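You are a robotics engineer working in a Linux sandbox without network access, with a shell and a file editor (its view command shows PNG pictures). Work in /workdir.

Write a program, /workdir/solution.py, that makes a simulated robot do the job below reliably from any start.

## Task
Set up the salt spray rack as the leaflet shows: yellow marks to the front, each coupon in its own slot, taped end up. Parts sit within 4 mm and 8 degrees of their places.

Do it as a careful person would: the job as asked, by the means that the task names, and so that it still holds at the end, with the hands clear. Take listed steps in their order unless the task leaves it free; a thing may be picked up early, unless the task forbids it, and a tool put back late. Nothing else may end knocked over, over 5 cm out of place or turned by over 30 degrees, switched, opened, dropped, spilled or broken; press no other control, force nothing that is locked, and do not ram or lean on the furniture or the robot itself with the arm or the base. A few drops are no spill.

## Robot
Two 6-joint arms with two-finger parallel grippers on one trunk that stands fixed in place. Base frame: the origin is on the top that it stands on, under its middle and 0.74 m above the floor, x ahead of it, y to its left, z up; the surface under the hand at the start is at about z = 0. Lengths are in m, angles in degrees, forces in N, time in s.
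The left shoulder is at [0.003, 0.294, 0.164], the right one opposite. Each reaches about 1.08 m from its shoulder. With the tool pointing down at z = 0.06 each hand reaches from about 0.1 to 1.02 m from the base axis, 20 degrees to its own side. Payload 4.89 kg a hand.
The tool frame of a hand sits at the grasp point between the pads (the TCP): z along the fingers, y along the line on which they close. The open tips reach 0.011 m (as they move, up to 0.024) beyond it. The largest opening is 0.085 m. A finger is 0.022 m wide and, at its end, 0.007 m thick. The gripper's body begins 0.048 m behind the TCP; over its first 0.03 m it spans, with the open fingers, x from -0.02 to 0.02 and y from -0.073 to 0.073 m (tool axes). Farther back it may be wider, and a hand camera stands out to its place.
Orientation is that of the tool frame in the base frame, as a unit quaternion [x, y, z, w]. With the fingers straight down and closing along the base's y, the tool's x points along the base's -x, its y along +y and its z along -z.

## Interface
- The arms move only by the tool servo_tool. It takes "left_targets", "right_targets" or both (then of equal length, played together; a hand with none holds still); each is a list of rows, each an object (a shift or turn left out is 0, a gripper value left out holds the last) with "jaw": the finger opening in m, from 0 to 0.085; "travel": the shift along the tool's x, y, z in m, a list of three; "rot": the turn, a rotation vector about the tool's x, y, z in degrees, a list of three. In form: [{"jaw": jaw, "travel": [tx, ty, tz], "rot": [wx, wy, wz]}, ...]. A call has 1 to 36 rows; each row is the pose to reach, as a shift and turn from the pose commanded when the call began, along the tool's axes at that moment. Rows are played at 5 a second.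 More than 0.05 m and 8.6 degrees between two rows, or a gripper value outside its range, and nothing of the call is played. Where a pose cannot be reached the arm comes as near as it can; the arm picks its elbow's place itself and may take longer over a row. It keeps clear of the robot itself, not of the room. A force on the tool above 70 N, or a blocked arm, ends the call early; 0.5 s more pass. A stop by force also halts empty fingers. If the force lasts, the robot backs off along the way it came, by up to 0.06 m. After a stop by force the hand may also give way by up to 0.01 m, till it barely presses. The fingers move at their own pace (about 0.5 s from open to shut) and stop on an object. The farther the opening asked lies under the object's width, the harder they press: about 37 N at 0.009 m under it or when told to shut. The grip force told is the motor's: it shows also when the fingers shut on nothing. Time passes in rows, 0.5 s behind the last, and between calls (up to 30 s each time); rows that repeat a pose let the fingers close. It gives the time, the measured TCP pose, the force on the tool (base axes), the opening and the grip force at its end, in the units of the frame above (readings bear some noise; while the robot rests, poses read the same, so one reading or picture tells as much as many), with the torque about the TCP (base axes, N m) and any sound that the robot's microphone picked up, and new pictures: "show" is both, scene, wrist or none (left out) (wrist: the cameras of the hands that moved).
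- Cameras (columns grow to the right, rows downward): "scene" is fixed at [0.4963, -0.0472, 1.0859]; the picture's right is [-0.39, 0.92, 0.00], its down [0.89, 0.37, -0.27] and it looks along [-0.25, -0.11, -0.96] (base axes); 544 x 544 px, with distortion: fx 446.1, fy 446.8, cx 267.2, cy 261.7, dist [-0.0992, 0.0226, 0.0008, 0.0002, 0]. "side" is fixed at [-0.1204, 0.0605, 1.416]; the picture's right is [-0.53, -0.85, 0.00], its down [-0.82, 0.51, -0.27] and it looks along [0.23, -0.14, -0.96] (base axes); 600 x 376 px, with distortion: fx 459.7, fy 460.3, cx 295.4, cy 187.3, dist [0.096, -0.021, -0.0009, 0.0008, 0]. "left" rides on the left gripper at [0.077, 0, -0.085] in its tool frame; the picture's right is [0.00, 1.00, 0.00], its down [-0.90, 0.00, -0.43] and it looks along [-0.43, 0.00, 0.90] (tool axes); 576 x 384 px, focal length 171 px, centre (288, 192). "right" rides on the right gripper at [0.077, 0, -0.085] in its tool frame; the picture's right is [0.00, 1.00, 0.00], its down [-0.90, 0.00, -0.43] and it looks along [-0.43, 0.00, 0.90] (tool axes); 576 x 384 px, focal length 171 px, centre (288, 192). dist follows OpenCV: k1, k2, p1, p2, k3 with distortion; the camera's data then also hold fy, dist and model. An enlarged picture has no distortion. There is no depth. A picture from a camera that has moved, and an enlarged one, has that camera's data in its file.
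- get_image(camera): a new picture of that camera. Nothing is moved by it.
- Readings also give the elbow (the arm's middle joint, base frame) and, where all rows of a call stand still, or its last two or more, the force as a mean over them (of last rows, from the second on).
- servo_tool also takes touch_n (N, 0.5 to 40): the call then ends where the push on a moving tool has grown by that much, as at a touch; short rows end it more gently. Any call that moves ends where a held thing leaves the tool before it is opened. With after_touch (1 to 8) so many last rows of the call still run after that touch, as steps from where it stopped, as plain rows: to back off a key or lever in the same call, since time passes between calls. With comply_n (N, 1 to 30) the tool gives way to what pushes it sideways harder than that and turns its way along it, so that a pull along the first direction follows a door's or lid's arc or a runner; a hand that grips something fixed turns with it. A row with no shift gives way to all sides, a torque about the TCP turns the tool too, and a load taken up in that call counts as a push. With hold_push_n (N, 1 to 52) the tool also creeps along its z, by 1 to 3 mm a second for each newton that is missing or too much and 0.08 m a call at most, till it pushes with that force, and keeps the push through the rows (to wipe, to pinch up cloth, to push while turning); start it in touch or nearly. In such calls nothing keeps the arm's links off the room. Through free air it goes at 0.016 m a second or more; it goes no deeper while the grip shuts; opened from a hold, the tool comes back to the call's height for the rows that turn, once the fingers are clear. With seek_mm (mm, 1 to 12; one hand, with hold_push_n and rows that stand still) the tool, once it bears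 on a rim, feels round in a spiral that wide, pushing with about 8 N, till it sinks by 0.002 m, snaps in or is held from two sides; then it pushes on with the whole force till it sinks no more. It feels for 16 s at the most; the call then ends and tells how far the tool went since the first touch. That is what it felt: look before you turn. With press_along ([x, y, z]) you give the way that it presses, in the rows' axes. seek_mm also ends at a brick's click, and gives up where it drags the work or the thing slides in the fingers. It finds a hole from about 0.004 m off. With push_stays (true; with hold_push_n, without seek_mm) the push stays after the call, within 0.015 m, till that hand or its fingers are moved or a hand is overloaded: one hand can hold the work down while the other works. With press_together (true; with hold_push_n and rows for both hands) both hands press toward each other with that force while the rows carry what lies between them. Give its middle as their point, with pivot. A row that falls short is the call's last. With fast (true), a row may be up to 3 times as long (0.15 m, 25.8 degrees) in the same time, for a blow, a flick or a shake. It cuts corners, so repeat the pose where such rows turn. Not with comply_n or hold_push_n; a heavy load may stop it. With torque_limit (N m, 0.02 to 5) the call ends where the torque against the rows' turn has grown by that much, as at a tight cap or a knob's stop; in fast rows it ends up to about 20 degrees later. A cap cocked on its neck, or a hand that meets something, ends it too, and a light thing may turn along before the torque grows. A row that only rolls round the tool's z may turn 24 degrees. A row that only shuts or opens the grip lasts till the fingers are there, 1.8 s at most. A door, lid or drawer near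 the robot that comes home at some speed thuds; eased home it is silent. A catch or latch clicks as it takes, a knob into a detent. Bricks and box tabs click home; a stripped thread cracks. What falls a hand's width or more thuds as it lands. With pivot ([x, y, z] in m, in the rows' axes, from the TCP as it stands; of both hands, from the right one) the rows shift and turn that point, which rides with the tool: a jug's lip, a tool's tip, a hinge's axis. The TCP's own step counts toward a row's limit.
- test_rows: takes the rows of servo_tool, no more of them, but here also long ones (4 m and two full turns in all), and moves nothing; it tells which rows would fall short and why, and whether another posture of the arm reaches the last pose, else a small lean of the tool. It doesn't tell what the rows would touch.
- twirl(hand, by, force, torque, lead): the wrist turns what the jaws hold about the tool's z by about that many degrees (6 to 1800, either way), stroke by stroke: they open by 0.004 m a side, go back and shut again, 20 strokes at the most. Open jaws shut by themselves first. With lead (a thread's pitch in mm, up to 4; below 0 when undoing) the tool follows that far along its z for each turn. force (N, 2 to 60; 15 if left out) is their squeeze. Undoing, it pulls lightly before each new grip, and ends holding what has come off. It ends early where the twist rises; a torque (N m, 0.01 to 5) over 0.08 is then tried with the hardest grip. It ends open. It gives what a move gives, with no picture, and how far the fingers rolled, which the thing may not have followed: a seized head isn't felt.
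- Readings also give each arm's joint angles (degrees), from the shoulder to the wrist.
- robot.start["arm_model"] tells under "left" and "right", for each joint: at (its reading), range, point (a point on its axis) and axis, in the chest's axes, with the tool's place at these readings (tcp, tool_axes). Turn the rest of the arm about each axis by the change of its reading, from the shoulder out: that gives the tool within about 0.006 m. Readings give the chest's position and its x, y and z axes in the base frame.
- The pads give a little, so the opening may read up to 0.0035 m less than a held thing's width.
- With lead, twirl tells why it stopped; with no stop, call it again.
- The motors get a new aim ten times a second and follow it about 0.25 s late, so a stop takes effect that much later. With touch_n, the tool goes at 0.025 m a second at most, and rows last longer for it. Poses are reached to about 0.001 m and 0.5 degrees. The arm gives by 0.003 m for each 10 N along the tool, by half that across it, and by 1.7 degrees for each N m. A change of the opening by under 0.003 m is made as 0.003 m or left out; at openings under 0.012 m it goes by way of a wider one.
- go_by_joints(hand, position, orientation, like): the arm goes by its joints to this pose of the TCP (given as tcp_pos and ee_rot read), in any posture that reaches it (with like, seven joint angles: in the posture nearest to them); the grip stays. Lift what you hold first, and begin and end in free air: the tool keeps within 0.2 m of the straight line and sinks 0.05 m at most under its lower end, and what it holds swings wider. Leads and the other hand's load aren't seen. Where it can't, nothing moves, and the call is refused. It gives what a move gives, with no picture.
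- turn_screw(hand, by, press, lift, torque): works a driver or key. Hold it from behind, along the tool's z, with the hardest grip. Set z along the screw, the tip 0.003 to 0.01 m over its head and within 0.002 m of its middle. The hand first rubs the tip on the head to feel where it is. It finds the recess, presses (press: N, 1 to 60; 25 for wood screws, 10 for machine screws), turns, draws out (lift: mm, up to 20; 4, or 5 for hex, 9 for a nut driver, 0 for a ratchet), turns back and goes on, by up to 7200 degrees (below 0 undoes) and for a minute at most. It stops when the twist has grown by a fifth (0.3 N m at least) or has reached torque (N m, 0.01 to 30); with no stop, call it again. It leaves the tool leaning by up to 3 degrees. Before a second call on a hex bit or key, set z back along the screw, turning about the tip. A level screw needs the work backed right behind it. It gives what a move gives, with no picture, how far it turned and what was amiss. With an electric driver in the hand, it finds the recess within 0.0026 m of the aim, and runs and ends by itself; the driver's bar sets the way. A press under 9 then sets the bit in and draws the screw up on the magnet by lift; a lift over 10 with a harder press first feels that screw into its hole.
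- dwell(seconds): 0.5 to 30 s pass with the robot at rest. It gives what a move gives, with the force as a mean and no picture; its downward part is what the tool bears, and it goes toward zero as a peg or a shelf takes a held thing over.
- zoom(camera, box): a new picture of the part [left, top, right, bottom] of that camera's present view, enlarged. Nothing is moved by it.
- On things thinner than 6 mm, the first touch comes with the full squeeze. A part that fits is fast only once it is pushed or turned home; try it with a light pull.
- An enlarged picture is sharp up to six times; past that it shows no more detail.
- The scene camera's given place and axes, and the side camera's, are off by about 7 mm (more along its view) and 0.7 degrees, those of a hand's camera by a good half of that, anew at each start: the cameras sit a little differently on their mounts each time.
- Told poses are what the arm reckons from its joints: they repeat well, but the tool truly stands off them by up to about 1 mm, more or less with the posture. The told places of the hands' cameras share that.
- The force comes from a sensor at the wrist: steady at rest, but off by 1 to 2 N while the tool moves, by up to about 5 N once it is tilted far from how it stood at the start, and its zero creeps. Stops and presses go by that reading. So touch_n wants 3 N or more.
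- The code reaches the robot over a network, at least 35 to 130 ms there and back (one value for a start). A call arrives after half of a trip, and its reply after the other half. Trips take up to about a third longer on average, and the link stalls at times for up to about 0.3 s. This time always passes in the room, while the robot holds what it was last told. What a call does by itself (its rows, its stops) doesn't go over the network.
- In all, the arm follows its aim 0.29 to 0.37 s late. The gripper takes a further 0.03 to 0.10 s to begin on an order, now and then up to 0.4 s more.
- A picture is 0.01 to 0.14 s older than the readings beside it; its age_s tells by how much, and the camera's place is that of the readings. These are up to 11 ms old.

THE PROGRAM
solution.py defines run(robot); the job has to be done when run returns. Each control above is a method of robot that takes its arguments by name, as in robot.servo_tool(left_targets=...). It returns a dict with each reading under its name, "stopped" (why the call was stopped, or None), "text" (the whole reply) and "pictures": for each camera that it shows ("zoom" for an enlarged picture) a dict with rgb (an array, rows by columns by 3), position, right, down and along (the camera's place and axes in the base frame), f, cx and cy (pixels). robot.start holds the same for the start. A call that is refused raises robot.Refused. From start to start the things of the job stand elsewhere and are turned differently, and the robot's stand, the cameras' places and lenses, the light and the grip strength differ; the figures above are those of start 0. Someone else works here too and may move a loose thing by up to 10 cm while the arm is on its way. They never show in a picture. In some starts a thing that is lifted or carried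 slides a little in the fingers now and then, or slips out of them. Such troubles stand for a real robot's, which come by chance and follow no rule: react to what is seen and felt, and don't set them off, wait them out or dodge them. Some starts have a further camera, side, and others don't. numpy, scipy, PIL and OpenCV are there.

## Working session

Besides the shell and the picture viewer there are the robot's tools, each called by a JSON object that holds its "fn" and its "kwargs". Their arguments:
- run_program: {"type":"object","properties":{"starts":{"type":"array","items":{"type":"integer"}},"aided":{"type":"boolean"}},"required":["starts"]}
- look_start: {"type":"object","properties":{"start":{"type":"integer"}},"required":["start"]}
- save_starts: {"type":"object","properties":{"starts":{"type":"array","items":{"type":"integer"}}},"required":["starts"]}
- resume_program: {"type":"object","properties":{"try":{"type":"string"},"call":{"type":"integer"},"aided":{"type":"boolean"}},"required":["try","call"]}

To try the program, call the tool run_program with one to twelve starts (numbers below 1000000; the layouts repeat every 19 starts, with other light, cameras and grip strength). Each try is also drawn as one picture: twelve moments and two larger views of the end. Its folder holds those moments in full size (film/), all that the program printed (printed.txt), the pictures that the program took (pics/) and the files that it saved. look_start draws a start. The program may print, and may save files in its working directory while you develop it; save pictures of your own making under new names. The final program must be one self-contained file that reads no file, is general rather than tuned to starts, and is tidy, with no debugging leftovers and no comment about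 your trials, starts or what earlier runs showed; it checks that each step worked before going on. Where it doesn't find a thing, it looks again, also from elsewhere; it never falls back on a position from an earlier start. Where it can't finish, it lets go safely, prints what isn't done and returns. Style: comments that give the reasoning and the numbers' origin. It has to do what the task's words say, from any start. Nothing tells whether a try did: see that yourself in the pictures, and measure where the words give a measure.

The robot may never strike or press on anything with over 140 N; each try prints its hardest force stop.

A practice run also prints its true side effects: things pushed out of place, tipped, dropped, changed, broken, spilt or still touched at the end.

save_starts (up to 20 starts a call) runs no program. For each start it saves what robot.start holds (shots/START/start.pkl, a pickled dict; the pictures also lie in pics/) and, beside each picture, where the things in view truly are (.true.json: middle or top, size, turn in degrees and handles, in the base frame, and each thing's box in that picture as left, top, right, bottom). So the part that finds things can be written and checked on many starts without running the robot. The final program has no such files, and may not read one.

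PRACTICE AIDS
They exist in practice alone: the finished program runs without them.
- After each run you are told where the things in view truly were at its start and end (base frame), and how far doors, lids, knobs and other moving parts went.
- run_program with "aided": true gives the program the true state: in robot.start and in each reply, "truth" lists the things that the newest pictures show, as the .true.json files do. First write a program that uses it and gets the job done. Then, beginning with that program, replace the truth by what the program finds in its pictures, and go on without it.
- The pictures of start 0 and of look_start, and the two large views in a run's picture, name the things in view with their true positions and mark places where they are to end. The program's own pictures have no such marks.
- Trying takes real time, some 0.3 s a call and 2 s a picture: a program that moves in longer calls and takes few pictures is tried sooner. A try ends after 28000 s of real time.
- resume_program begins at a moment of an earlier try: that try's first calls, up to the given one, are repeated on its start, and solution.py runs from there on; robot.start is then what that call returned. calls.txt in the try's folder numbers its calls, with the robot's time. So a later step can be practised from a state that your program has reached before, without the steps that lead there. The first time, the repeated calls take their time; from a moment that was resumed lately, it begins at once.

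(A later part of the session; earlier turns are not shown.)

```bash
cd /workdir; cat src/40_parts.py
```

```text
# ------------------------------------------------------------------ the things
# Sizes were measured in close pictures. Each thing's frame has its origin in the
# middle of its foot and z up; the front of base and comb (yellow mark) is -y.
PLAY = 0.01  # the jaws open this much wider than what they are to hold
ALL_ROUND = range(-165, 181, 15)
ACROSS = [turn("z", 90), turn("z", -90)]
# Leaning by about 40 degrees, the hand's camera sees a long part end on, which tells little.
END_ON = range(25, 55)


class Grasp:
    """The tool's pose in a part's frame, for pads that reach `depth` past the origin of F.

    The jaws close along F's y. `pitch` leans the hand about that line, away from
    F's z. To `skim` is to go on down until the fingertips touch what the part lies on."""

    def __init__(self, F, width, pitch, depth, cost=0.0, skim=False):
        self.T = F @ turn("y", pitch) @ DOWN @ shift(z=depth - tip_reach(width))
        self.width, self.cost, self.skim = width, cost + abs(pitch) / 30, skim

    def suits(self, solids):
        """Whether the open hand can come in without meeting the part itself."""
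        path = np.array([self.T @ shift(z=-d) for d in (0, 0.01, 0.02, 0.04)])
        return clearance(solids, *carried(path, hand_spheres(min(self.width + PLAY, OPEN)))).min() > 0.002


def corner_grasp(F, width, pitch, cost=0.0, skim=False):
    """A grasp that puts the pads' lowest corner level with F's origin (they are 22 mm wide)."""
    p = np.radians(pitch)
    return Grasp(F @ shift(z=0.004 * np.cos(p) + 0.011 * abs(np.sin(p))), width, pitch, 0.004, cost, skim)


def shy_grasps(z, width):
    """Grasps of an upright part, z up, with the pads drawn back from its far side, for where that has no room."""
    return [Grasp(shift(0, np.sign(pitch) * back, z) @ ACROSS[0], width, pitch, 0.008, cost + 2 * (pitch in END_ON))
            for back, cost in ((0.004, 2), (0.007, 3)) for pitch in range(-50, 51, 10) if pitch]


def grounded(look, T):
    """The pose T, raised or lowered till the thing touches the table."""
    return shift(z=-apply(T, look.corners)[:, 2].min()) @ T


class Kind:
    """`spheres` are its shape while it is carried, `alike` the turns about z that leave
    it the same, `rests` the ways in which it can be put down, and `falls` others that it may fall into."""

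    def __init__(self, name, look, solids=None, spheres=(), grasps=(), alike=(0,), rests=(), falls=()):
        self.name, self.look, self.solids = name, look, solids or look.solids
        self.spheres, self.grasps = np.array(spheres), [grasp for grasp in grasps if grasp.suits(self.solids)]
        self.alike = np.array([turn("z", a) for a in alike])
        self.round = len(alike) > 2
        self.rests = [grounded(look, T) for T in rests]
        self.lies = [*rests, *falls]


class Thing:
    """T is where it was last seen; unless `known`, it may be somewhere else by now."""

    def __init__(self, kind):
        self.kind, self.name = kind, kind.name
        self.T, self.known = None, False

    @property
    def look(self):
        return self.kind.look

    def solids(self):
        return [s.moved(self.T) for s in self.kind.solids]

    def middle(self):
        return apply(self.T, self.look.centre)

    def points(self):
        return apply(self.T, self.look.spot[:40])


def painted(paint, *solids):
    return [Block(s, paint) for s in solids]


POCKET_X, SOCKET_X, PLATE_Z = 0.044, 0.125, 0.018
_POCKETS = [box(x - 0.0335, x + 0.0335, -0.0545, 0.0545, 0.016, 0.025) for x in (-POCKET_X, POCKET_X)]
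_SOCKETS = [drum(0.0215, 0.016, 0.034, x) for x in (-SOCKET_X, SOCKET_X)]
# The plate's edges are rounded, so its outline is a little smaller than the plate.
BASE = Kind(
    "base",
    Look(0.008, *painted("grey", box(-0.1546, 0.1546, -0.0646, 0.0646, 0, 0.0172), *_POCKETS, *_SOCKETS),
         *painted("grey", *[drum(0.0168, 0.0341, 0.0341, x) for x in (-SOCKET_X, SOCKET_X)]),
         Block(box(-0.1505, 0.1505, -0.0634, -0.0576, 0.0183, 0.0183), "yellow")),
    [box(-0.155, 0.155, -0.065, 0.065, 0, PLATE_Z), *_POCKETS, *_SOCKETS])
HOLDERS, HOLDER_DEPTH = [shift(x, y, 0.004) for x in (-0.082, 0, 0.082) for y in (-0.034, 0.034)], 0.016
STAND = Kind("stand", Look(0.008, *painted("beige", box(-0.115, 0.115, -0.05, 0.05, 0, 0.004), *[
    box(-0.0312, 0.0312, -0.0073, 0.0073, -0.001, 0.0158).moved(T) for T in HOLDERS])))
REST = Kind("rest", Look(0.006, Block(box(-0.065, 0.065, -0.022, 0.022, 0, 0.034), "beige")))
# The leaflet leans back by 30 degrees over its foot plate and prop.
_SHEET = shift(0, -0.0965, 0.003) @ turn("x", -30)
LEAFLET = Kind("leaflet", Look(0.012, Block(box(-0.21, 0.21, 0, 0.002, 0, 0.3).moved(_SHEET), "white")),
               [box(-0.21, 0.21, 0, 0.05, 0, 0.3, 0.001).moved(_SHEET),
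                box(-0.21, 0.21, -0.097, 0.097, 0, 0.004, 0.001), box(-0.21, 0.21, 0.02, 0.097, 0, 0.2, 0.001)])

# A comb is held across its width, the pads 3.5 mm over the pocket's rim. The other grasps
# are for one that has tumbled, which is stood on its end and then taken anew.
COMB = Kind(
    "comb",
    Look(0.004, Block(box(-0.029, 0.029, -0.05, 0.05, 0, 0.026), "white"),
         Block(box(-0.02, 0.02, -0.048, -0.04, 0.0263, 0.0263), "yellow"),
         *painted("shade", *[box(-0.0256, 0.0256, y, y + 0.0073, 0.026, 0.026) for y in (-0.03, 0, 0.03)])),
    spheres=[(x, y, 0.013, 0.015) for x in (-0.017, 0.017) for y in (-0.038, -0.013, 0.013, 0.038)],
    grasps=[corner_grasp(shift(0, y, 0.0105) @ F, 0.058, pitch, abs(y) / 0.015)
            for y in (0, -0.015, 0.015, -0.03, 0.03) for F in ACROSS for pitch in range(-45, 46, 15)]
    + [Grasp(shift(0, y, 0.013) @ F, 0.058, pitch, 0.004, 3)
       for y in (-0.03, 0.03) for F in ACROSS for pitch in ALL_ROUND if abs(pitch) >= 45]
    + [Grasp(shift(0, y, 0.013) @ turn("x", a), 0.026, pitch, 0.01, 5)
       for y in (-0.025, 0.025) for a in (-90, 90) for pitch in ALL_ROUND],
    rests=[turn("x", a) for a in (0, 90, -90)], falls=[turn("y", a) for a in (90, -90, 180)])

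# A coupon is held by its edges, else by the tape, so that its test faces stay clean.
# One that lies flat is skimmed off by its edges or its ends, and one that is propped up is taken by what stands out.
_COUPON_GRASPS = (
    [Grasp(shift(z=z) @ ACROSS[0], 0.05, pitch, depth, cost + 2 * (pitch in END_ON))
     for z, depth, cost in ((0.059, 0.014, 0), (0.067, 0.008, 1)) for pitch in range(-80, 81, 10)]
    + shy_grasps(0.062, 0.05)
    + [Grasp(shift(z=z) @ ACROSS[0], 0.05, pitch, 0.005, cost + 2 * (pitch in END_ON))
       for z, cost in ((0.058, 3), (0.038, 4), (0.016, 5)) for pitch in ALL_ROUND if abs(pitch) >= 45]
    + [Grasp(shift(x, 0, 0.067), 0.0035, pitch, 0.008, 4 + abs(x) / 0.012)
       for x in (0, -0.014, 0.014) for pitch in range(-60, 61, 15)]
    + [corner_grasp(shift(0, -0.002, z) @ turn("x", 90) @ F, 0.05, pitch, cost, True)
       for z, cost in ((0.056, 4), (0.038, 5), (0.018, 7)) for F in ACROSS for pitch in range(-45, 46, 15)]
    + [corner_grasp(shift(x, -0.002, 0.0375) @ turn("x", 90) @ turn("z", a), 0.075, pitch, 8, True)
       for x in (0, -0.015, 0.015) for a in (0, 180) for pitch in (-30, 0, 30)]
    + [Grasp(shift(z=z) @ ACROSS[0], 0.05, pitch, 0.0015, 9)
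       for z in (0.005, 0.027, 0.048, 0.07) for pitch in ALL_ROUND if abs(pitch) >= 45]
    + [Grasp(shift(x, 0, 0.0375) @ turn("x", 90) @ turn("z", a), 0.075, pitch, 0.003, 9)
       for x in (0, -0.018, 0.018) for a in (0, 180) for pitch in range(-90, 91, 15)]
    + [Grasp(shift(x, 0, z), 0.003, pitch, 0.003, 10)
       for x in (-0.02, 0.02) for z in (0.005, 0.038, 0.07) for pitch in ALL_ROUND[1::2]])
COUPONS = [Kind(
    paint,
    Look(0.004, Block(box(-0.02485, 0.02485, -0.0015, 0.0015, 0, 0.067), paint),
         Block(box(-0.0251, 0.0251, -0.00176, 0.00176, 0.066, 0.0752), "tape")),
    [box(-0.025, 0.025, -0.0015, 0.0015, 0, 0.075)],
    [(x, 0, z, 0.005) for x in (-0.021, -0.007, 0.007, 0.021) for z in (0.004, 0.02, 0.037, 0.054, 0.071)],
    _COUPON_GRASPS, (0, 180), [turn("x", 90)], [np.eye(4)]) for paint in FINISHES]
# The stand as it is first seen, with a coupon of some finish in each holder.
FULL_STAND = Kind(
    "stand",
    Look(0.008, *STAND.look.blocks, *[Block(block.solid.moved(T), paint) for T in HOLDERS
                                      for block, paint in zip(COUPONS[0].look.blocks, ("finish", "tape"))]),
    [box(-0.115, 0.115, -0.05, 0.05, 0, 0.079, 0.005)])

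COLLECTOR = Kind(
    "collector", Look(0.004, Block(drum(0.016, 0, 0.0674), "clear"), Block(drum(0.0156, 0.0673, 0.0744), "cap")),
    [drum(0.016, 0, 0.075)], [(0, 0, z, 0.018) for z in (0.014, 0.03, 0.046, 0.062)],
    [Grasp(shift(z=0.058), 0.032, pitch, 0.014, pitch in END_ON) for pitch in range(-45, 46, 15)]
    + shy_grasps(0.062, 0.032)
    + [Grasp(shift(z=z), 0.032, pitch, 0.007, cost + (pitch in END_ON))
       for z, cost in ((0.056, 1), (0.038, 2), (0.016, 3)) for pitch in ALL_ROUND],
    range(0, 360, 15), [np.eye(4), turn("x", 90)], [turn("x", 180)])

# A funnel is held by the band under its rim, else by the spout.
# Lying on band and spout, its axis is 68 degrees from upright.
FUNNEL = Kind(
    "funnel",
    Look(0.004, Block(drum(0.028, 0.03, 0.06), "orange", foot=0.006),
         *painted("orange", drum(0.028, 0.06, 0.072), drum(0.009, 0.0265, 0.03), drum(0.005, 0, 0.029))),
    [drum(0.028, 0.057, 0.072), drum(0.023, 0.049, 0.057), drum(0.017, 0.04, 0.049),
     drum(0.011, 0.027, 0.04), drum(0.005, 0, 0.03)],
    [(0, 0, 0.005, 0.006), (0, 0, 0.022, 0.01), (0, 0, 0.058, 0.031)],
    [Grasp(shift(z=0.066), 0.056, pitch, 0.012) for pitch in ALL_ROUND]
    + [corner_grasp(shift(z=0.069) @ turn("x", 180), 0.056, pitch, 3) for pitch in range(-60, 61, 15)]
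    + [Grasp(shift(z=0.012), 0.01, pitch, 0.003, 4) for pitch in ALL_ROUND if abs(pitch) >= 60],
    range(0, 360, 15), [turn("x", 68)], [np.eye(4), turn("x", 180)])
# One that has rolled against something is taken by its wall, with a finger in the mouth. The wall is
# 3 mm thick, and its curve keeps a flat pad 3 mm farther off.
FUNNEL.grasps += [corner_grasp(shift(0, y, 0.0625), 0.006, pitch, 6)
                  for y in (-0.025, 0.025) for pitch in range(-30, 31, 15)]
```

```bash
cd /workdir; cat src/80_planner.py
```

```text
# ------------------------------------------------------------------ choosing how to move a part
LIFT = 0.04  # parts and fingers are drawn out this far; the deepest seat is 27 mm
# Things must not be brushed. The guard only holds the hand back, which at worst leaves less of the pads on the part.
LEAST_ROOM = (0.0012, -0.008)
# How the hand may be turned for a push: each way round, and upright or leaning to any side.
PUSHING = np.array([turn("z", side) @ turn("y", lean) @ turn("z", roll - side) @ DOWN for roll in range(0, 360, 90)
                    for lean in (0, 25, 50) for side in (range(0, 360, 45) if lean else (0,))])
Move = namedtuple("Move", "cost thing hand grasp pick put place")


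def way_out(T):
    """A part that stands is drawn out along its own axis, any other straight up."""
    return T[:3, 2] if T[2, 2] > 0.85 else UP


def glide(way):
    """Shifts along a straight way, set closest where it begins."""
    return np.array([pose(share * way) for share in (0, 0.2, 0.5, 1)])


class Place:
    """A part is let in `depth` deep to the pose T, and comes to rest at `settled`.

    Both are in the frame of `holder`: a thing, the part in another place, or None for the robot's. A place
    without a holder is on the table; there the fingers may touch first, and the part drops by `depth` at most."""

    def __init__(self, kind, holder, T, depth=0.0, settled=None):
        self.kind, self.holder, self.depth, self.part = kind, holder, depth, None
        self.T, self.settled = T, T if settled is None else settled

    def under(self):
        return self.holder.part if isinstance(self.holder, Place) else self.holder

    def ready(self):
        return self.holder is None or (self.under() is not None and self.under().known)

    def filled(self):
        return self.part is not None and self.part.known

    def goal(self):
        return self.T if self.holder is None else self.under().T @ self.T

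    def lowest(self):
        """The part's lowest pose in which the hand must have room."""
        return self.goal() if self.holder else shift(z=self.depth) @ self.goal()

    def home(self, height):
        """Whether a part that is stopped so high above T has passed the rim, and can be let go."""
        return height < (0.4 * self.depth if self.holder else self.depth + 0.004)

    def rest(self):
        return self.goal() @ inv(self.T) @ self.settled

    def solids(self):
        return [s.moved(self.rest()) for s in self.kind.solids]

    def holder_pose(self):
        """A part that holds another has under a millimetre of play in its own place."""
        return self.holder.rest() if isinstance(self.holder, Place) else self.holder.T


class Planner:
    """Chooses hand and grasp for a part in the scene as it is now, or as it would be with other `swings` or
    `without` some thing. A plain move costs under 3; slant, lack of room and `failed` tries add to that."""

    def __init__(self, body, thing, failed, swings=None, without=None):
        self.body, self.scene, self.thing, self.failed, self.without = body, body.scene, thing, failed, without
        self.solids, self.swings, self.memory = self.scene.obstacles(thing, without), swings or body.swings(), {}

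    def rate(self, hand, tools, *legs):
        """What the lean of these tool poses and the lack of room on their paths cost; infinite where they cannot be.

        A leg is a path for each pose, the jaw opening on it and the solids to keep off."""
        ok, room = tools[:, 2, 2] < -0.25, np.full((len(tools), 2), FAR)  # the hand leans by 75 degrees at most
        for paths, jaw, solids in legs:
            if ok.any():
                space = Space(hand, jaw, solids, self.scene.table, self.swings[hand])
                room[ok] = np.minimum(room[ok], space.room(paths[ok]))
                ok &= np.all(room > LEAST_ROOM, 1)
        return (np.where(ok, 2 * (1 + tools[:, 2, 2]), np.inf) + np.interp(room[:, 0], (0, 0.004, 0.012), (4, 0.7, 0))
                + np.interp(room[:, 1], (-0.008, 0, 0.008), (8, 0.7, 0)))

    def ways(self, hand, grasp, T):
        """The tool poses for a grasp of the part at T, one for each turn that leaves the part the same,
        with their postures and their costs."""
        key = hand, grasp, T.tobytes()
        if key not in self.memory:
            tools = T @ self.thing.kind.alike @ grasp.T
            cost = self.rate(hand, tools, (tools[:, None] @ glide(-LIFT * UP), grasp.width + PLAY, self.solids),
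                             (glide(LIFT * way_out(T)) @ tools[:, None], grasp.width, self.solids))
            ok = np.isfinite(cost)
            self.memory[key] = tools[ok], solve_arm(hand, tools[ok]), cost[ok]
        return self.memory[key]

    def grasps(self, T):
        """The grasps for the part at T, cheapest first. Only what lies within 14 degrees of flat can be skimmed."""
        return sorted((g for g in self.thing.kind.grasps if not g.skim or abs(T[2, 1]) > 0.97), key=lambda g: g.cost)

    def vacant(self, place):
        """Whether the part's way into a place is free of other parts."""
        G = place.goal()
        P, r = carried(glide(LIFT * way_out(G)) @ G, self.thing.kind.spheres)
        others = self.scene.obstacles(self.thing, self.without, place.under(), *self.scene.things[:4])
        return clearance(others, P, r).min() > -0.001

    def move(self, T, place):
        """The cheapest way to take the part from the pose T to a place, or None."""
        best = None
        for grasp in self.grasps(T) if self.vacant(place) else ():
            if best and grasp.cost + 0.5 >= best.cost:
                break
            for hand in HANDS:
                picks, q1, cost1 = self.ways(hand, grasp, T)
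                if not len(picks):
                    continue
                puts, q2, cost2 = self.ways(hand, grasp, place.lowest())
                if not len(puts):
                    continue
                cost = grasp.cost + 2 * self.failed[self.thing, hand, grasp] + self.failed[self.thing, hand] ** 2 / 2
                cost = cost + cost1 + 0.2 * norm((q1 - self.body.joints(hand)) * SWEEP)
                cost = cost[:, None] + cost2 + 0.5 * norm((q1[:, None] - q2) * SWEEP)
                i, j = np.unravel_index(cost.argmin(), cost.shape)
                if not best or cost[i, j] < best.cost:
                    best = Move(cost[i, j], self.thing, hand, grasp, picks[i], puts[j], place)
        return best

    def spots(self, lies):
        """Places in the roomiest spots of the table, for the part turned in these ways."""
        scene, kind, X = self.scene, self.thing.kind, self.thing.middle()
        P = grid(scene.table + (0.12, -0.1, 0.1, -0.1), 0.02, 0.02)
        room = np.min([s.distance(P) for s in self.solids + grown(FIXED, 0.05)], 0)
        merit = np.where(room > kind.look.size + 0.015, np.minimum(room, 0.13) - 0.1 * norm(P - X), -np.inf)
        for _ in range(4):
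            spot = P[merit.argmax()]
            if np.isinf(merit.max()):
                return
            merit[norm(P - spot) < 0.15] = -np.inf
            for T in lies:
                centred = shift(*-apply(T, kind.look.centre)[:2]) @ grounded(kind.look, T)
                for yaw in (0,) if kind.round and abs(T[2, 2]) > 0.99 else range(0, 360, 45):
                    yield Place(kind, None, flat(*spot[:2], yaw) @ centred, 0.008)

    def stops(self):
        """Places where the part can be put down and taken anew: holders of the stand, free spots of the table."""
        scene, kind = self.scene, self.thing.kind
        if kind in COUPONS and scene.stand.known:
            for T in sorted(scene.vacant_holders(), key=lambda T: norm(T[:3, 3] - self.thing.middle())):
                yield Place(kind, scene.stand, inv(scene.stand.T) @ T, HOLDER_DEPTH)
        yield from self.spots(kind.rests)

    def direct(self, places, T=None):
        return cheapest(self.move(self.thing.T if T is None else T, place) for place in places)

    def detour(self, places, later=None):
        """The move to a stop from which this planner, or a `later` one, gets the part on to one of the places."""
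        found = []
        for stop in self.stops():
            first = self.direct([stop])
            onward = first and (later or self).direct(places, stop.goal())
            if onward:
                found.append(first._replace(cost=first.cost + onward.cost + 2))
            if len(found) == 6:
                break
        return cheapest(found)

    def suited(self, places):
        return bool(self.direct(places) or self.detour(places))

    def refuges(self):
        """The stops, and failing those, spots for the part turned just as it is."""
        return [*self.stops(), *self.spots([self.thing.T])]

    def remove(self):
        """A move that gets the part out into the open, or None."""
        return next(filter(None, (self.direct([stop]) for stop in self.refuges())), None)

    def extract(self, places):
        """The same as a first step towards the places; it is of no use if it is they that are hemmed in."""
        move = any(self.move(place.goal(), place) for place in places) and self.remove()
        return move and move._replace(cost=move.cost + 12)

    def ease(self, T):
        """What the cheapest grasp of the part at T costs."""
        least = np.inf
        for grasp in self.grasps(T):
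            if grasp.cost < least:
                least = min(least, *(grasp.cost + self.ways(hand, grasp, T)[2].min(initial=np.inf) for hand in HANDS))
        return least

    def push(self, heading, far):
        """The move of shut fingertips that pushes the part so far along the table, or None."""
        thing, (near, back, right, left) = self.thing, self.scene.table
        P = apply(thing.T, thing.look.rim)
        F = flat(*thing.middle()[:2], yaw_of(thing.T) + heading, P[:, 2].min())
        path = P + np.linspace(0, far, 10)[:, None, None] * F[:3, 0]
        room = clearance(self.solids + FIXED, path, 0)
        on_table = np.all((path[-1, :, :2] > (near, right)) & (path[-1, :, :2] < (back, left)))
        if not on_table or room.min() < np.clip(room[0] - 0.001, -0.002, 0.003):
            return None
        # The tips, 22 by 14 mm, come down 18 mm behind the part, and low enough not to tip it.
        x, y, z = apply(inv(F), P).T
        start = F @ shift(x[np.abs(y) < 0.02].min() - 0.018, 0, np.clip(0.4 * z.max(), 0.002, 0.008))
        tools = np.array([start @ shift(z=np.abs(R[2, :2]) @ (0.011, 0.007)) @ R @ shift(z=-tip_reach(0))
                          for R in PUSHING])
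        along, goal = glide((far + 0.008) * F[:3, 0]) @ tools[:, None], pose(far * F[:3, 0]) @ thing.T
        legs = ((tools[:, None] @ glide(-LIFT * UP), 0, self.solids + thing.solids()), (along, 0, self.solids),
                (along[:, -1:] @ glide(-LIFT * UP), 0, self.solids))
        costs = {hand: self.rate(hand, tools, *legs) for hand in HANDS}
        return cheapest(Move(cost, thing, hand, None, tools[i], along[i, -1], Place(thing.kind, None, goal))
                        for hand in HANDS for i, cost in enumerate(costs[hand]) if np.isfinite(cost))

    def shove(self):
        """A short push to where the part is much easier to grasp, or None.

        Pushed askew it may spin, and chance has a say so that a push that did not help is not repeated."""
        offers, now = [], self.ease(self.thing.T)
        for heading in range(0, 360, 30):
            for far in (0.03, 0.06, 0.09):
                move = self.push(heading, far)
                then = self.ease(move.place.T) if move else np.inf
                if then < now - 3:
                    offers.append(move._replace(cost=move.cost + then + (heading % 90 > 0) + self.scene.rng.uniform()))
        return cheapest(offers)


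def cheapest(moves):
    return min(filter(None, moves), key=lambda move: move.cost, default=None)
```

```bash
cd /workdir; cat src/90_job.py
```

```text
# ------------------------------------------------------------------ the job
# Forces (N) that count as a touch: well over the sensor's drift, and too little to harm a part.
TOUCH, SNAG = 7, 15
# Told to shut this far under a part's width, the jaws press with their full force.
SQUEEZE = 0.012
# Where a part that has met the rim of its seat is tried next (m, across its axis).
NUDGES = 0.0013 * np.array([(0, 0), (0, 0), (1, 0), (-1, 0), (0, 1), (0, -1), (1, 1), (-1, -1), (1, -1), (-1, 1)])
PATIENCE = 14  # tries without one more part in its place, before the job is given up


def leaflet_steps(base):
    """What the leaflet shows, step by step; left and right are as seen from the base's yellow front.

    Combs go in with their yellow marks to the front. Their slots lean back by 20 degrees,
    and a coupon tips 3 degrees farther in its slot."""
    pockets = [Place(COMB, base, shift(x, 0, PLATE_Z), 0.007) for x in (-POCKET_X, POCKET_X)]
    sockets = [Place(COLLECTOR, base, shift(x, 0, PLATE_Z), 0.016) for x in (-SOCKET_X, SOCKET_X)]
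    rows = [[Place(kind, pocket, shift(0, y - 0.0036, 0.006) @ turn("x", -20), 0.021,
                   shift(0, y - 0.004, 0.0055) @ turn("x", -23)) for kind, pocket in zip(COUPONS[i:], pockets)]
            for i, y in ((0, 0.03), (2, 0), (4, -0.03))]
    return [pockets, *rows, sockets, [Place(FUNNEL, socket, shift(z=0.048), 0.027) for socket in sockets]]


def square(X, reach):
    return X[0] - reach, X[0] + reach, X[1] - reach, X[1] + reach


class Job(Body):
    def __init__(self, robot):
        super().__init__(robot)
        self.steps = leaflet_steps(self.scene.base)
        self.places = [place for step in self.steps for place in step]
        self.failed, self.missed = Counter(), Counter()

    # -------------------------------------------------------------- knowing where things are
    def survey(self):
        """Finds the table and what stands on it, and with that how the two cameras truly sit."""
        scene = self.scene
        for hand in HANDS:
            self.line(hand, shift(z=max(0.4 - self.tool(hand)[2, 3], 0)) @ self.tool(hand), rest=2)
        views = [self.look(hand) for hand in HANDS]
        for times in (2, 3):
            scene.table = table_extent(views)
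            views = self.sweep(times, views)
            scene.table = table_extent(views)
            scene.take_stock(views)
            self.locks = None
        for thing in (scene.leaflet, scene.base, scene.stand):
            if not thing.known:
                raise Trouble(f"the {thing.name} is not in view")
        close = [view for hand in HANDS[::-1] for thing in (scene.base, scene.stand)
                 for view in self.around(thing.points(), 0.32, 2, [hand], subject=thing, margin=0.05)]
        calibrate(scene.known(), views + close, scene.hiding)
        for camera in self.cameras.values():
            camera.whiten(close, scene.base, scene.hiding(scene.base))
        scene.tell_ends(scene.base, close)
        scene.sort_coupons(close)

    def vouch(self):
        """A part that others still sit in is there, however little of it shows."""
        for place in self.places:
            if place.filled() and place.under() in self.scene.parts:
                place.under().known = True

    def review(self, views, X):
        self.scene.review(views, X)
        self.vouch()

    def hints(self, thing):
        """Poses that a lost thing is likely to be in: where it was, or in a seat made for it."""
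        hints = [thing.T] if thing.T is not None else []
        hints += [p.rest() for p in self.places if p.kind is thing.kind and p.ready() and not p.filled()]
        return hints + (self.scene.vacant_holders() if thing.kind in COUPONS and self.scene.stand.known else [])

    def search(self, thing):
        """Looks for a lost thing round where it was, then all over the table; tells whether it was found."""
        scene, was, wrong = self.scene, thing.T, []

        def found(views, area):
            for _ in range(3):
                if not scene.find(thing, views, area, self.hints(thing), True, not_at=wrong):
                    break
                wrong.append(thing.middle())
                if self.inspect(thing):
                    return True
                thing.T = was
            return False

        if was is not None:
            X = thing.middle()
            views = self.around(patch(X, 0.13), 0.34, 3, slopes=(55, 68, 80))
            self.review(views, X)
            if found(views, square(X, 0.22)):
                return True
        return found(self.sweep(), scene.table)

    def inspect(self, thing):
        """Settles from close by how a thing lies that has been seen roughly; tells whether it is there."""
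        scene, X = self.scene, thing.middle()
        views = self.around(thing.points(), 0.17 + 1.2 * thing.look.size, 3, subject=thing, margin=0.035)
        if not views:  # it is checked when the hand comes for it
            return True
        self.review(views, X)
        thing.known = False
        if scene.find(thing, views, square(X, 0.04), self.hints(thing), True):
            scene.tell_ends(thing, views)
            thing.known = scene.refit(thing, views, ANYHOW)
        self.judge(thing, views)
        return thing.known

    def judge(self, thing, views):
        """Notes which of its places a part that has just been measured is in; tells whether it is in one."""
        for place in self.places:
            if place.part is thing:
                place.part = None
        for place in [p for p in self.places if p.kind is thing.kind and thing.known and p.ready()]:
            if within(thing.kind, thing.T, place.rest(), 0.015, 15):
                self.scene.confirm(place.under(), place.holder_pose(), views)
                # Stricter than the task's 4 mm and 8 degrees, for a comb with one end on its pocket's rim
                # is only 3.5 mm high and 4 degrees off.
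                D = thing.middle() - apply(place.rest(), thing.look.centre)
                if D[2] < 0.0025 and within(thing.kind, thing.T, place.rest(), 0.004, 3.5 if thing.kind is COMB else 6):
                    place.part = thing
                    self.scene.put(thing, place.rest())
                    return True
        return False

    def refit_base(self, views):
        """Measures the base anew, and takes the parts in it along; tells whether it is there."""
        base = self.scene.base
        base.known = self.scene.refit(base, views)
        for place in self.places:
            if place.filled() and place.ready():
                self.scene.put(place.part, place.rest())
        return base.known

    def see_load(self, place=None, witnessed=False):
        """Measures how the held part sits now; returns its hand's view, which also shows the place.

        If `witnessed`, the other hand looks on. Its view is laid on the holder, so that it tells how part and
        holder stand to each other."""
        grip = self.grip
        hand, thing = grip.hand, grip.thing
        if self.jaw(hand) < grip.width - SQUEEZE / 2:
            self.lose()
            raise Trouble(f"the {thing.name} has slipped out")
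        points = np.vstack([thing.points(), patch(place.goal()[:3, 3], 0.04)]) if place else thing.points()
        views = [self.look(hand, points, 0.02)]
        if witnessed:
            views.append(self.look(other(hand), points, 0.04))
            masked = copy(views[1])
            masked.robot = masked.robot + thing.solids()
            self.scene.anchor(masked, place.under())
            views[1].told = masked.told
        T = self.scene.refit_held(thing, self.tool(hand), views)
        if T is None:
            raise Trouble(f"the {thing.name} is not seen between the fingers")
        thing.T, grip.T = T, inv(T) @ self.tool(hand)
        grip.plain = self.scene.exposed(thing, T, views)
        views[0].robot += thing.solids()
        return views[0]

    def post_witness(self):
        """Brings the free hand to where it sees the held part from the side; tells whether there is such a place."""
        thing, hands = self.grip.thing, [other(self.grip.hand)]
        return any(self.around(thing.points(), far, 1, hands, (25, 38, 52), thing) for far in (0.3, 0.42, 0.55))

    # -------------------------------------------------------------- moving a part
    def stand_off(self, hand, T, jaw):
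        """The pose straight behind T that has the tips clear of loose things, as far as there is room."""
        poses = np.array([T @ shift(z=-d) for d in np.arange(0, 0.101, 0.01)])
        paths = [(T, behind) for behind in poses]
        room = (Space(hand, jaw, self.scene.obstacles(), self.scene.table).room(paths) + (0, 0.004)).min(1)
        for i in range(1, len(poses)):
            if room[i] < min(room[0] - 0.002, 0.001) or room[i] < -0.5:
                return poses[i - 1]
            if i * 0.01 >= LIFT and apply(poses[i], (0, 0, tip_reach(jaw)))[2] > OVER_LOOSE:
                break
        return poses[i]

    def withdraw(self, hand):
        T = self.stand_off(hand, self.tool(hand), self.jaw(hand))
        self.park(other(hand), self.parks(hand, [T]))
        self.line(hand, T, 0.015, rest=2)

    def pick(self, move):
        """Takes a part up; tells False, with nothing touched, if it does not lie quite as planned for."""
        scene, thing, hand, grasp = self.scene, move.thing, move.hand, move.grasp
        jaw, planned = min(grasp.width + PLAY, OPEN), thing.T
        hover = self.stand_off(hand, move.pick, jaw)
        self.set_jaw(hand, jaw)
        if not self.travel(hand, hover, [move.pick, move.put, self.stand_off(hand, move.put, jaw)]):
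            raise Trouble(f"there is no way to the {thing.name}")
        known = scene.known()
        self.review([self.look(hand)], thing.middle())
        views = [self.look(hand, thing.points())]
        thing.known = scene.refit(thing, views)
        if thing.known:
            scene.tell_ends(thing, views)
        if scene.known() != known or not within(thing.kind, thing.T, planned, 0.004, 5):
            return False

        def aim():
            return min(thing.T @ thing.kind.alike @ grasp.T, key=lambda T: gap(T, move.pick)[1])

        self.settle(hand, aim() @ inv(move.pick) @ hover)
        if self.line(hand, aim(), 0.005, touch=TOUCH):
            thing.known = False
            raise Trouble(f"the fingers met something on their way to the {thing.name}")
        self.settle(hand, aim())
        thing.known = scene.refit(thing, views + [self.look(hand, thing.points())], AT_REST)
        if not thing.known:
            raise Trouble(f"the {thing.name} is not between the fingers")
        if grasp.skim and self.line(hand, shift(z=-0.012) @ self.tool(hand), 0.001, touch=TOUCH):
            # The tips swing forward as they shut; they are to end just on the surface.
            advance = (tip_reach(grasp.width) - tip_reach(jaw)) * -self.tool(hand)[2, 2]
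            self.line(hand, shift(z=0.8 * advance) @ self.tool(hand))
        self.set_jaw(hand, grasp.width - SQUEEZE)
        # The jaws centre the part between them.
        T = inv(thing.T) @ self.tool(hand)
        self.grip = Grip(hand, thing, grasp.width, T @ shift(y=(inv(self.tool(hand)) @ aim())[1, 3]))
        thing.known = False
        if abs(self.jaw(hand) - grasp.width) > 0.005:
            self.lose()
            raise Trouble(f"the jaws did not shut on the {thing.name} as they should")
        if self.line(hand, pose(LIFT * way_out(thing.T)) @ self.tool(hand), 0.005, rest=2, touch=SNAG):
            raise Trouble(f"the {thing.name} is caught on something")
        self.see_load()
        return True

    def put(self, place):
        """Takes the held part to a place, lets it in and sees how it has come to rest."""
        scene, grip = self.scene, self.grip
        hand, thing = grip.hand, grip.thing
        tools, Q, cost = Planner(self, thing, self.failed).ways(hand, grip, place.lowest())
        if not len(tools):
            raise Trouble(f"the {thing.name} does not fit in as it is held")
        chosen = tools[np.argmin(cost + 0.5 * norm((Q - self.joints(hand)) * SWEEP))]
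        spin = inv(place.lowest()) @ chosen @ inv(grip.T)

        def at(height, nudge=(0, 0)):
            return pose(height * way_out(place.goal())) @ place.goal() @ shift(*nudge) @ spin @ grip.T

        def height():
            return (thing.T[:3, 3] - place.goal()[:3, 3]) @ way_out(place.goal())

        def check_holder():
            if place.holder:
                place.under().known = scene.confirm(place.under(), place.holder_pose(), views[-2:])
                self.vouch()
            if not place.ready():
                raise Trouble(f"the {place.under().name} is not where it was")

        if not self.travel(hand, at(LIFT), [chosen]):
            raise Trouble(f"there is no way to carry the {thing.name}")
        views = [self.see_load(place), self.look(hand)]
        views[1].robot += thing.solids()
        self.review(views[1:], place.goal()[:3, 3])
        if place in self.places and not self.refit_base(views) or not place.ready():
            raise Trouble("the rack is not as it was")
        check_holder()
        witnessed = False
        for i, nudge in enumerate(NUDGES):
            if place.holder and not witnessed and (i == 1 or i == 0 and not grip.plain):
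                witnessed = self.post_witness()
                self.see_load(place, witnessed)
            self.settle(hand, at(place.depth + 0.008))
            views.append(self.see_load(place, witnessed))
            check_holder()
            self.settle(hand, at(place.depth + 0.004, nudge))
            # The arm gives by 2 mm before the touch is felt, and the part may have slid up a little.
            touched = self.line(hand, at(-0.007, nudge), 0.002, touch=TOUCH)
            if not (touched and place.home(height())):
                self.see_load(place, witnessed)
            if touched and place.home(height()):
                break
            self.line(hand, pose((place.depth + 0.008 - height()) * way_out(place.goal())) @ self.tool(hand), 0.008)
        else:
            if place.holder:
                place.under().known = False
            raise Trouble(f"the {thing.name} does not go in")
        self.grip = None
        scene.put(thing, place.rest())
        self.set_jaw(hand, grip.width + PLAY)
        self.withdraw(hand)
        views = [self.look(hand, thing.points(), 0.03)]
        seen = scene.refit(thing, views, ANYHOW)
        scene.tell_ends(thing, views)
        if not (seen and self.judge(thing, views)):
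            self.inspect(thing)

    def push(self, move):
        """Pushes a part along the table with the shut fingertips."""
        hand = move.hand
        self.set_jaw(hand, 0)
        if not self.travel(hand, self.stand_off(hand, move.pick, 0), [move.pick, move.put]):
            raise Trouble(f"there is no way to the {move.thing.name}")
        if not self.line(hand, move.pick, 0.005, touch=TOUCH):
            self.line(hand, move.put, 0.005, touch=TOUCH)
            self.line(hand, pose(0.008 * unit(move.pick[:3, 3] - move.put[:3, 3])) @ self.tool(hand), 0.005)
            move.thing.T = move.place.T
        self.withdraw(hand)

    def make(self, move):
        """Carries a move out. It counts as a failed try in later plans, though hardly if it only has to be redrawn."""
        tried = (move.thing, move.hand), (move.thing, move.hand, move.grasp)
        self.failed.update(tried)
        self.coming = move.place.solids()
        if not move.grasp:
            self.push(move)
        elif self.pick(move):
            self.put(move.place)
        else:
            self.failed.subtract(dict.fromkeys(tried, 0.8))

    def put_aside(self):
        """Puts the held part down at the first stop that suits the grip."""
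        self.see_load()
        planner = Planner(self, self.grip.thing, self.failed)
        for stop in planner.refuges():
            if planner.vacant(stop) and len(planner.ways(self.grip.hand, self.grip, stop.lowest())[0]):
                return self.put(stop)
        raise Trouble("there is nowhere to put it")

    def recover(self):
        """Frees the hand after trouble. A part that cannot be put aside is lowered till it touches."""
        hand = self.busy
        if self.scene.table is None:  # nothing has been touched yet
            return
        if self.grip:
            with suppress(Trouble):
                self.put_aside()
        if self.grip:
            with suppress(Trouble):
                self.line(hand, shift(z=0.015 - self.tool(hand)[2, 3]) @ self.tool(hand), 0.005, touch=TOUCH)
            self.lose()
        self.withdraw(hand)
        self.call("dwell", seconds=2)  # what has fallen comes to rest

    # -------------------------------------------------------------- the steps
    def loose(self):
        return [thing for thing in self.scene.known(*(p.part for p in self.places)) if thing in self.scene.parts]

    def waiting(self, places):
        """The loose parts that could go into these places now, each with those that are for its kind."""
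        pairs = [(thing, [p for p in places if p.kind is thing.kind and p.ready() and not p.filled()])
                 for thing in self.loose()]
        return [(thing, own) for thing, own in pairs if own]

    def rescue(self, move):
        """The move that first brings nearer a part which this move would cut off by barring a shoulder, or None."""
        now, then = self.swings(), self.swings(move)
        if all(then[hand][0] <= now[hand][0] + 2 and then[hand][1] >= now[hand][1] - 2 for hand in HANDS):
            return None
        for thing, own in self.waiting(self.places):
            later = Planner(self, thing, self.failed, then)
            if thing is not move.thing and not later.suited(own):
                first = Planner(self, thing, self.failed).detour(own, later)
                if first:
                    return first
        return None

    def unblock(self, thing, places):
        """The move that takes away a loose part, but for which this one could be got to the places; or None."""
        ends = np.array([thing.middle(), *(place.goal()[:3, 3] for place in places)])
        for neighbour in self.loose():
            if neighbour is not thing and norm(ends - neighbour.middle()).min() < 0.15:
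                freed = Planner(self, thing, self.failed, without=neighbour).suited(places)
                move = freed and Planner(self, neighbour, self.failed).remove()
                if move:
                    return move
        return None

    def advance(self, places):
        """Makes the easiest move that brings a part to one of the places, or nearer to it."""
        jobs, move = [(Planner(self, thing, self.failed), own) for thing, own in self.waiting(places)], None
        for way, fair in ((Planner.direct, 12), (Planner.detour, 24), (Planner.extract, np.inf)):
            move = cheapest([move, *(way(*job) for job in jobs)])
            if move and move.cost < fair:
                return self.make(self.rescue(move) or move)
        # What this step needs may be missing, misjudged or hemmed in.
        self.missed.clear()
        for thing, own in self.waiting(places):
            move = self.inspect(thing) and (Planner(self, thing, self.failed).shove() or self.unblock(thing, own))
            if move:
                self.make(move)
            thing.known = False
        raise Trouble(f"there is no {places[0].kind.name} that can be taken")

    def check(self):
        """Looks the finished rack over from all sides; a part that is in doubt counts as lost."""
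        scene = self.scene
        views = self.around(np.vstack([p.part.points() for p in self.places]), 0.36, 4, subject=scene.base)
        self.refit_base(views)
        for thing in scene.parts:
            match = scene.match(thing, thing.T, views, ANYHOW)
            thing.known = match.score >= LIKELY and within(thing.kind, match.T, thing.T, 0.004, 7)
        self.vouch()
        return all(place.filled() for place in self.places)

    def work(self):
        """Does one more piece of the job; tells whether all of it is done."""
        if self.scene.stand.kind is FULL_STAND:
            self.survey()
        for thing in self.scene.things:
            if not thing.known and self.missed[thing] < 2 and not self.search(thing):
                self.missed[thing] += 1
        for step in self.steps:
            places = [place for place in step if not place.filled()]
            if places:
                self.advance(places)
                return False
        return self.check()

    def run(self):
        done, shaken, most, patience = False, False, 0, PATIENCE
        while not done and patience:
            try:
                if shaken:
                    shaken = False
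                    self.recover()
                done = self.work()
            except Trouble as trouble:
                print(f"Trouble: {trouble}.")
                shaken = True
            filled = sum(place.filled() for place in self.places)
            most, patience = max(most, filled), PATIENCE if filled > most else patience - 1
        if self.scene.table is not None:
            with suppress(Trouble):
                if shaken:
                    self.recover()
                self.park(self.busy, self.parks(other(self.busy), [self.tool(other(self.busy))]))
        missing = [place.kind.name for place in self.places if not place.filled()]
        print(f"Not in place: {', '.join(missing)}." if missing else "The rack is set up.")


def run(robot):
    Job(robot).run()
```

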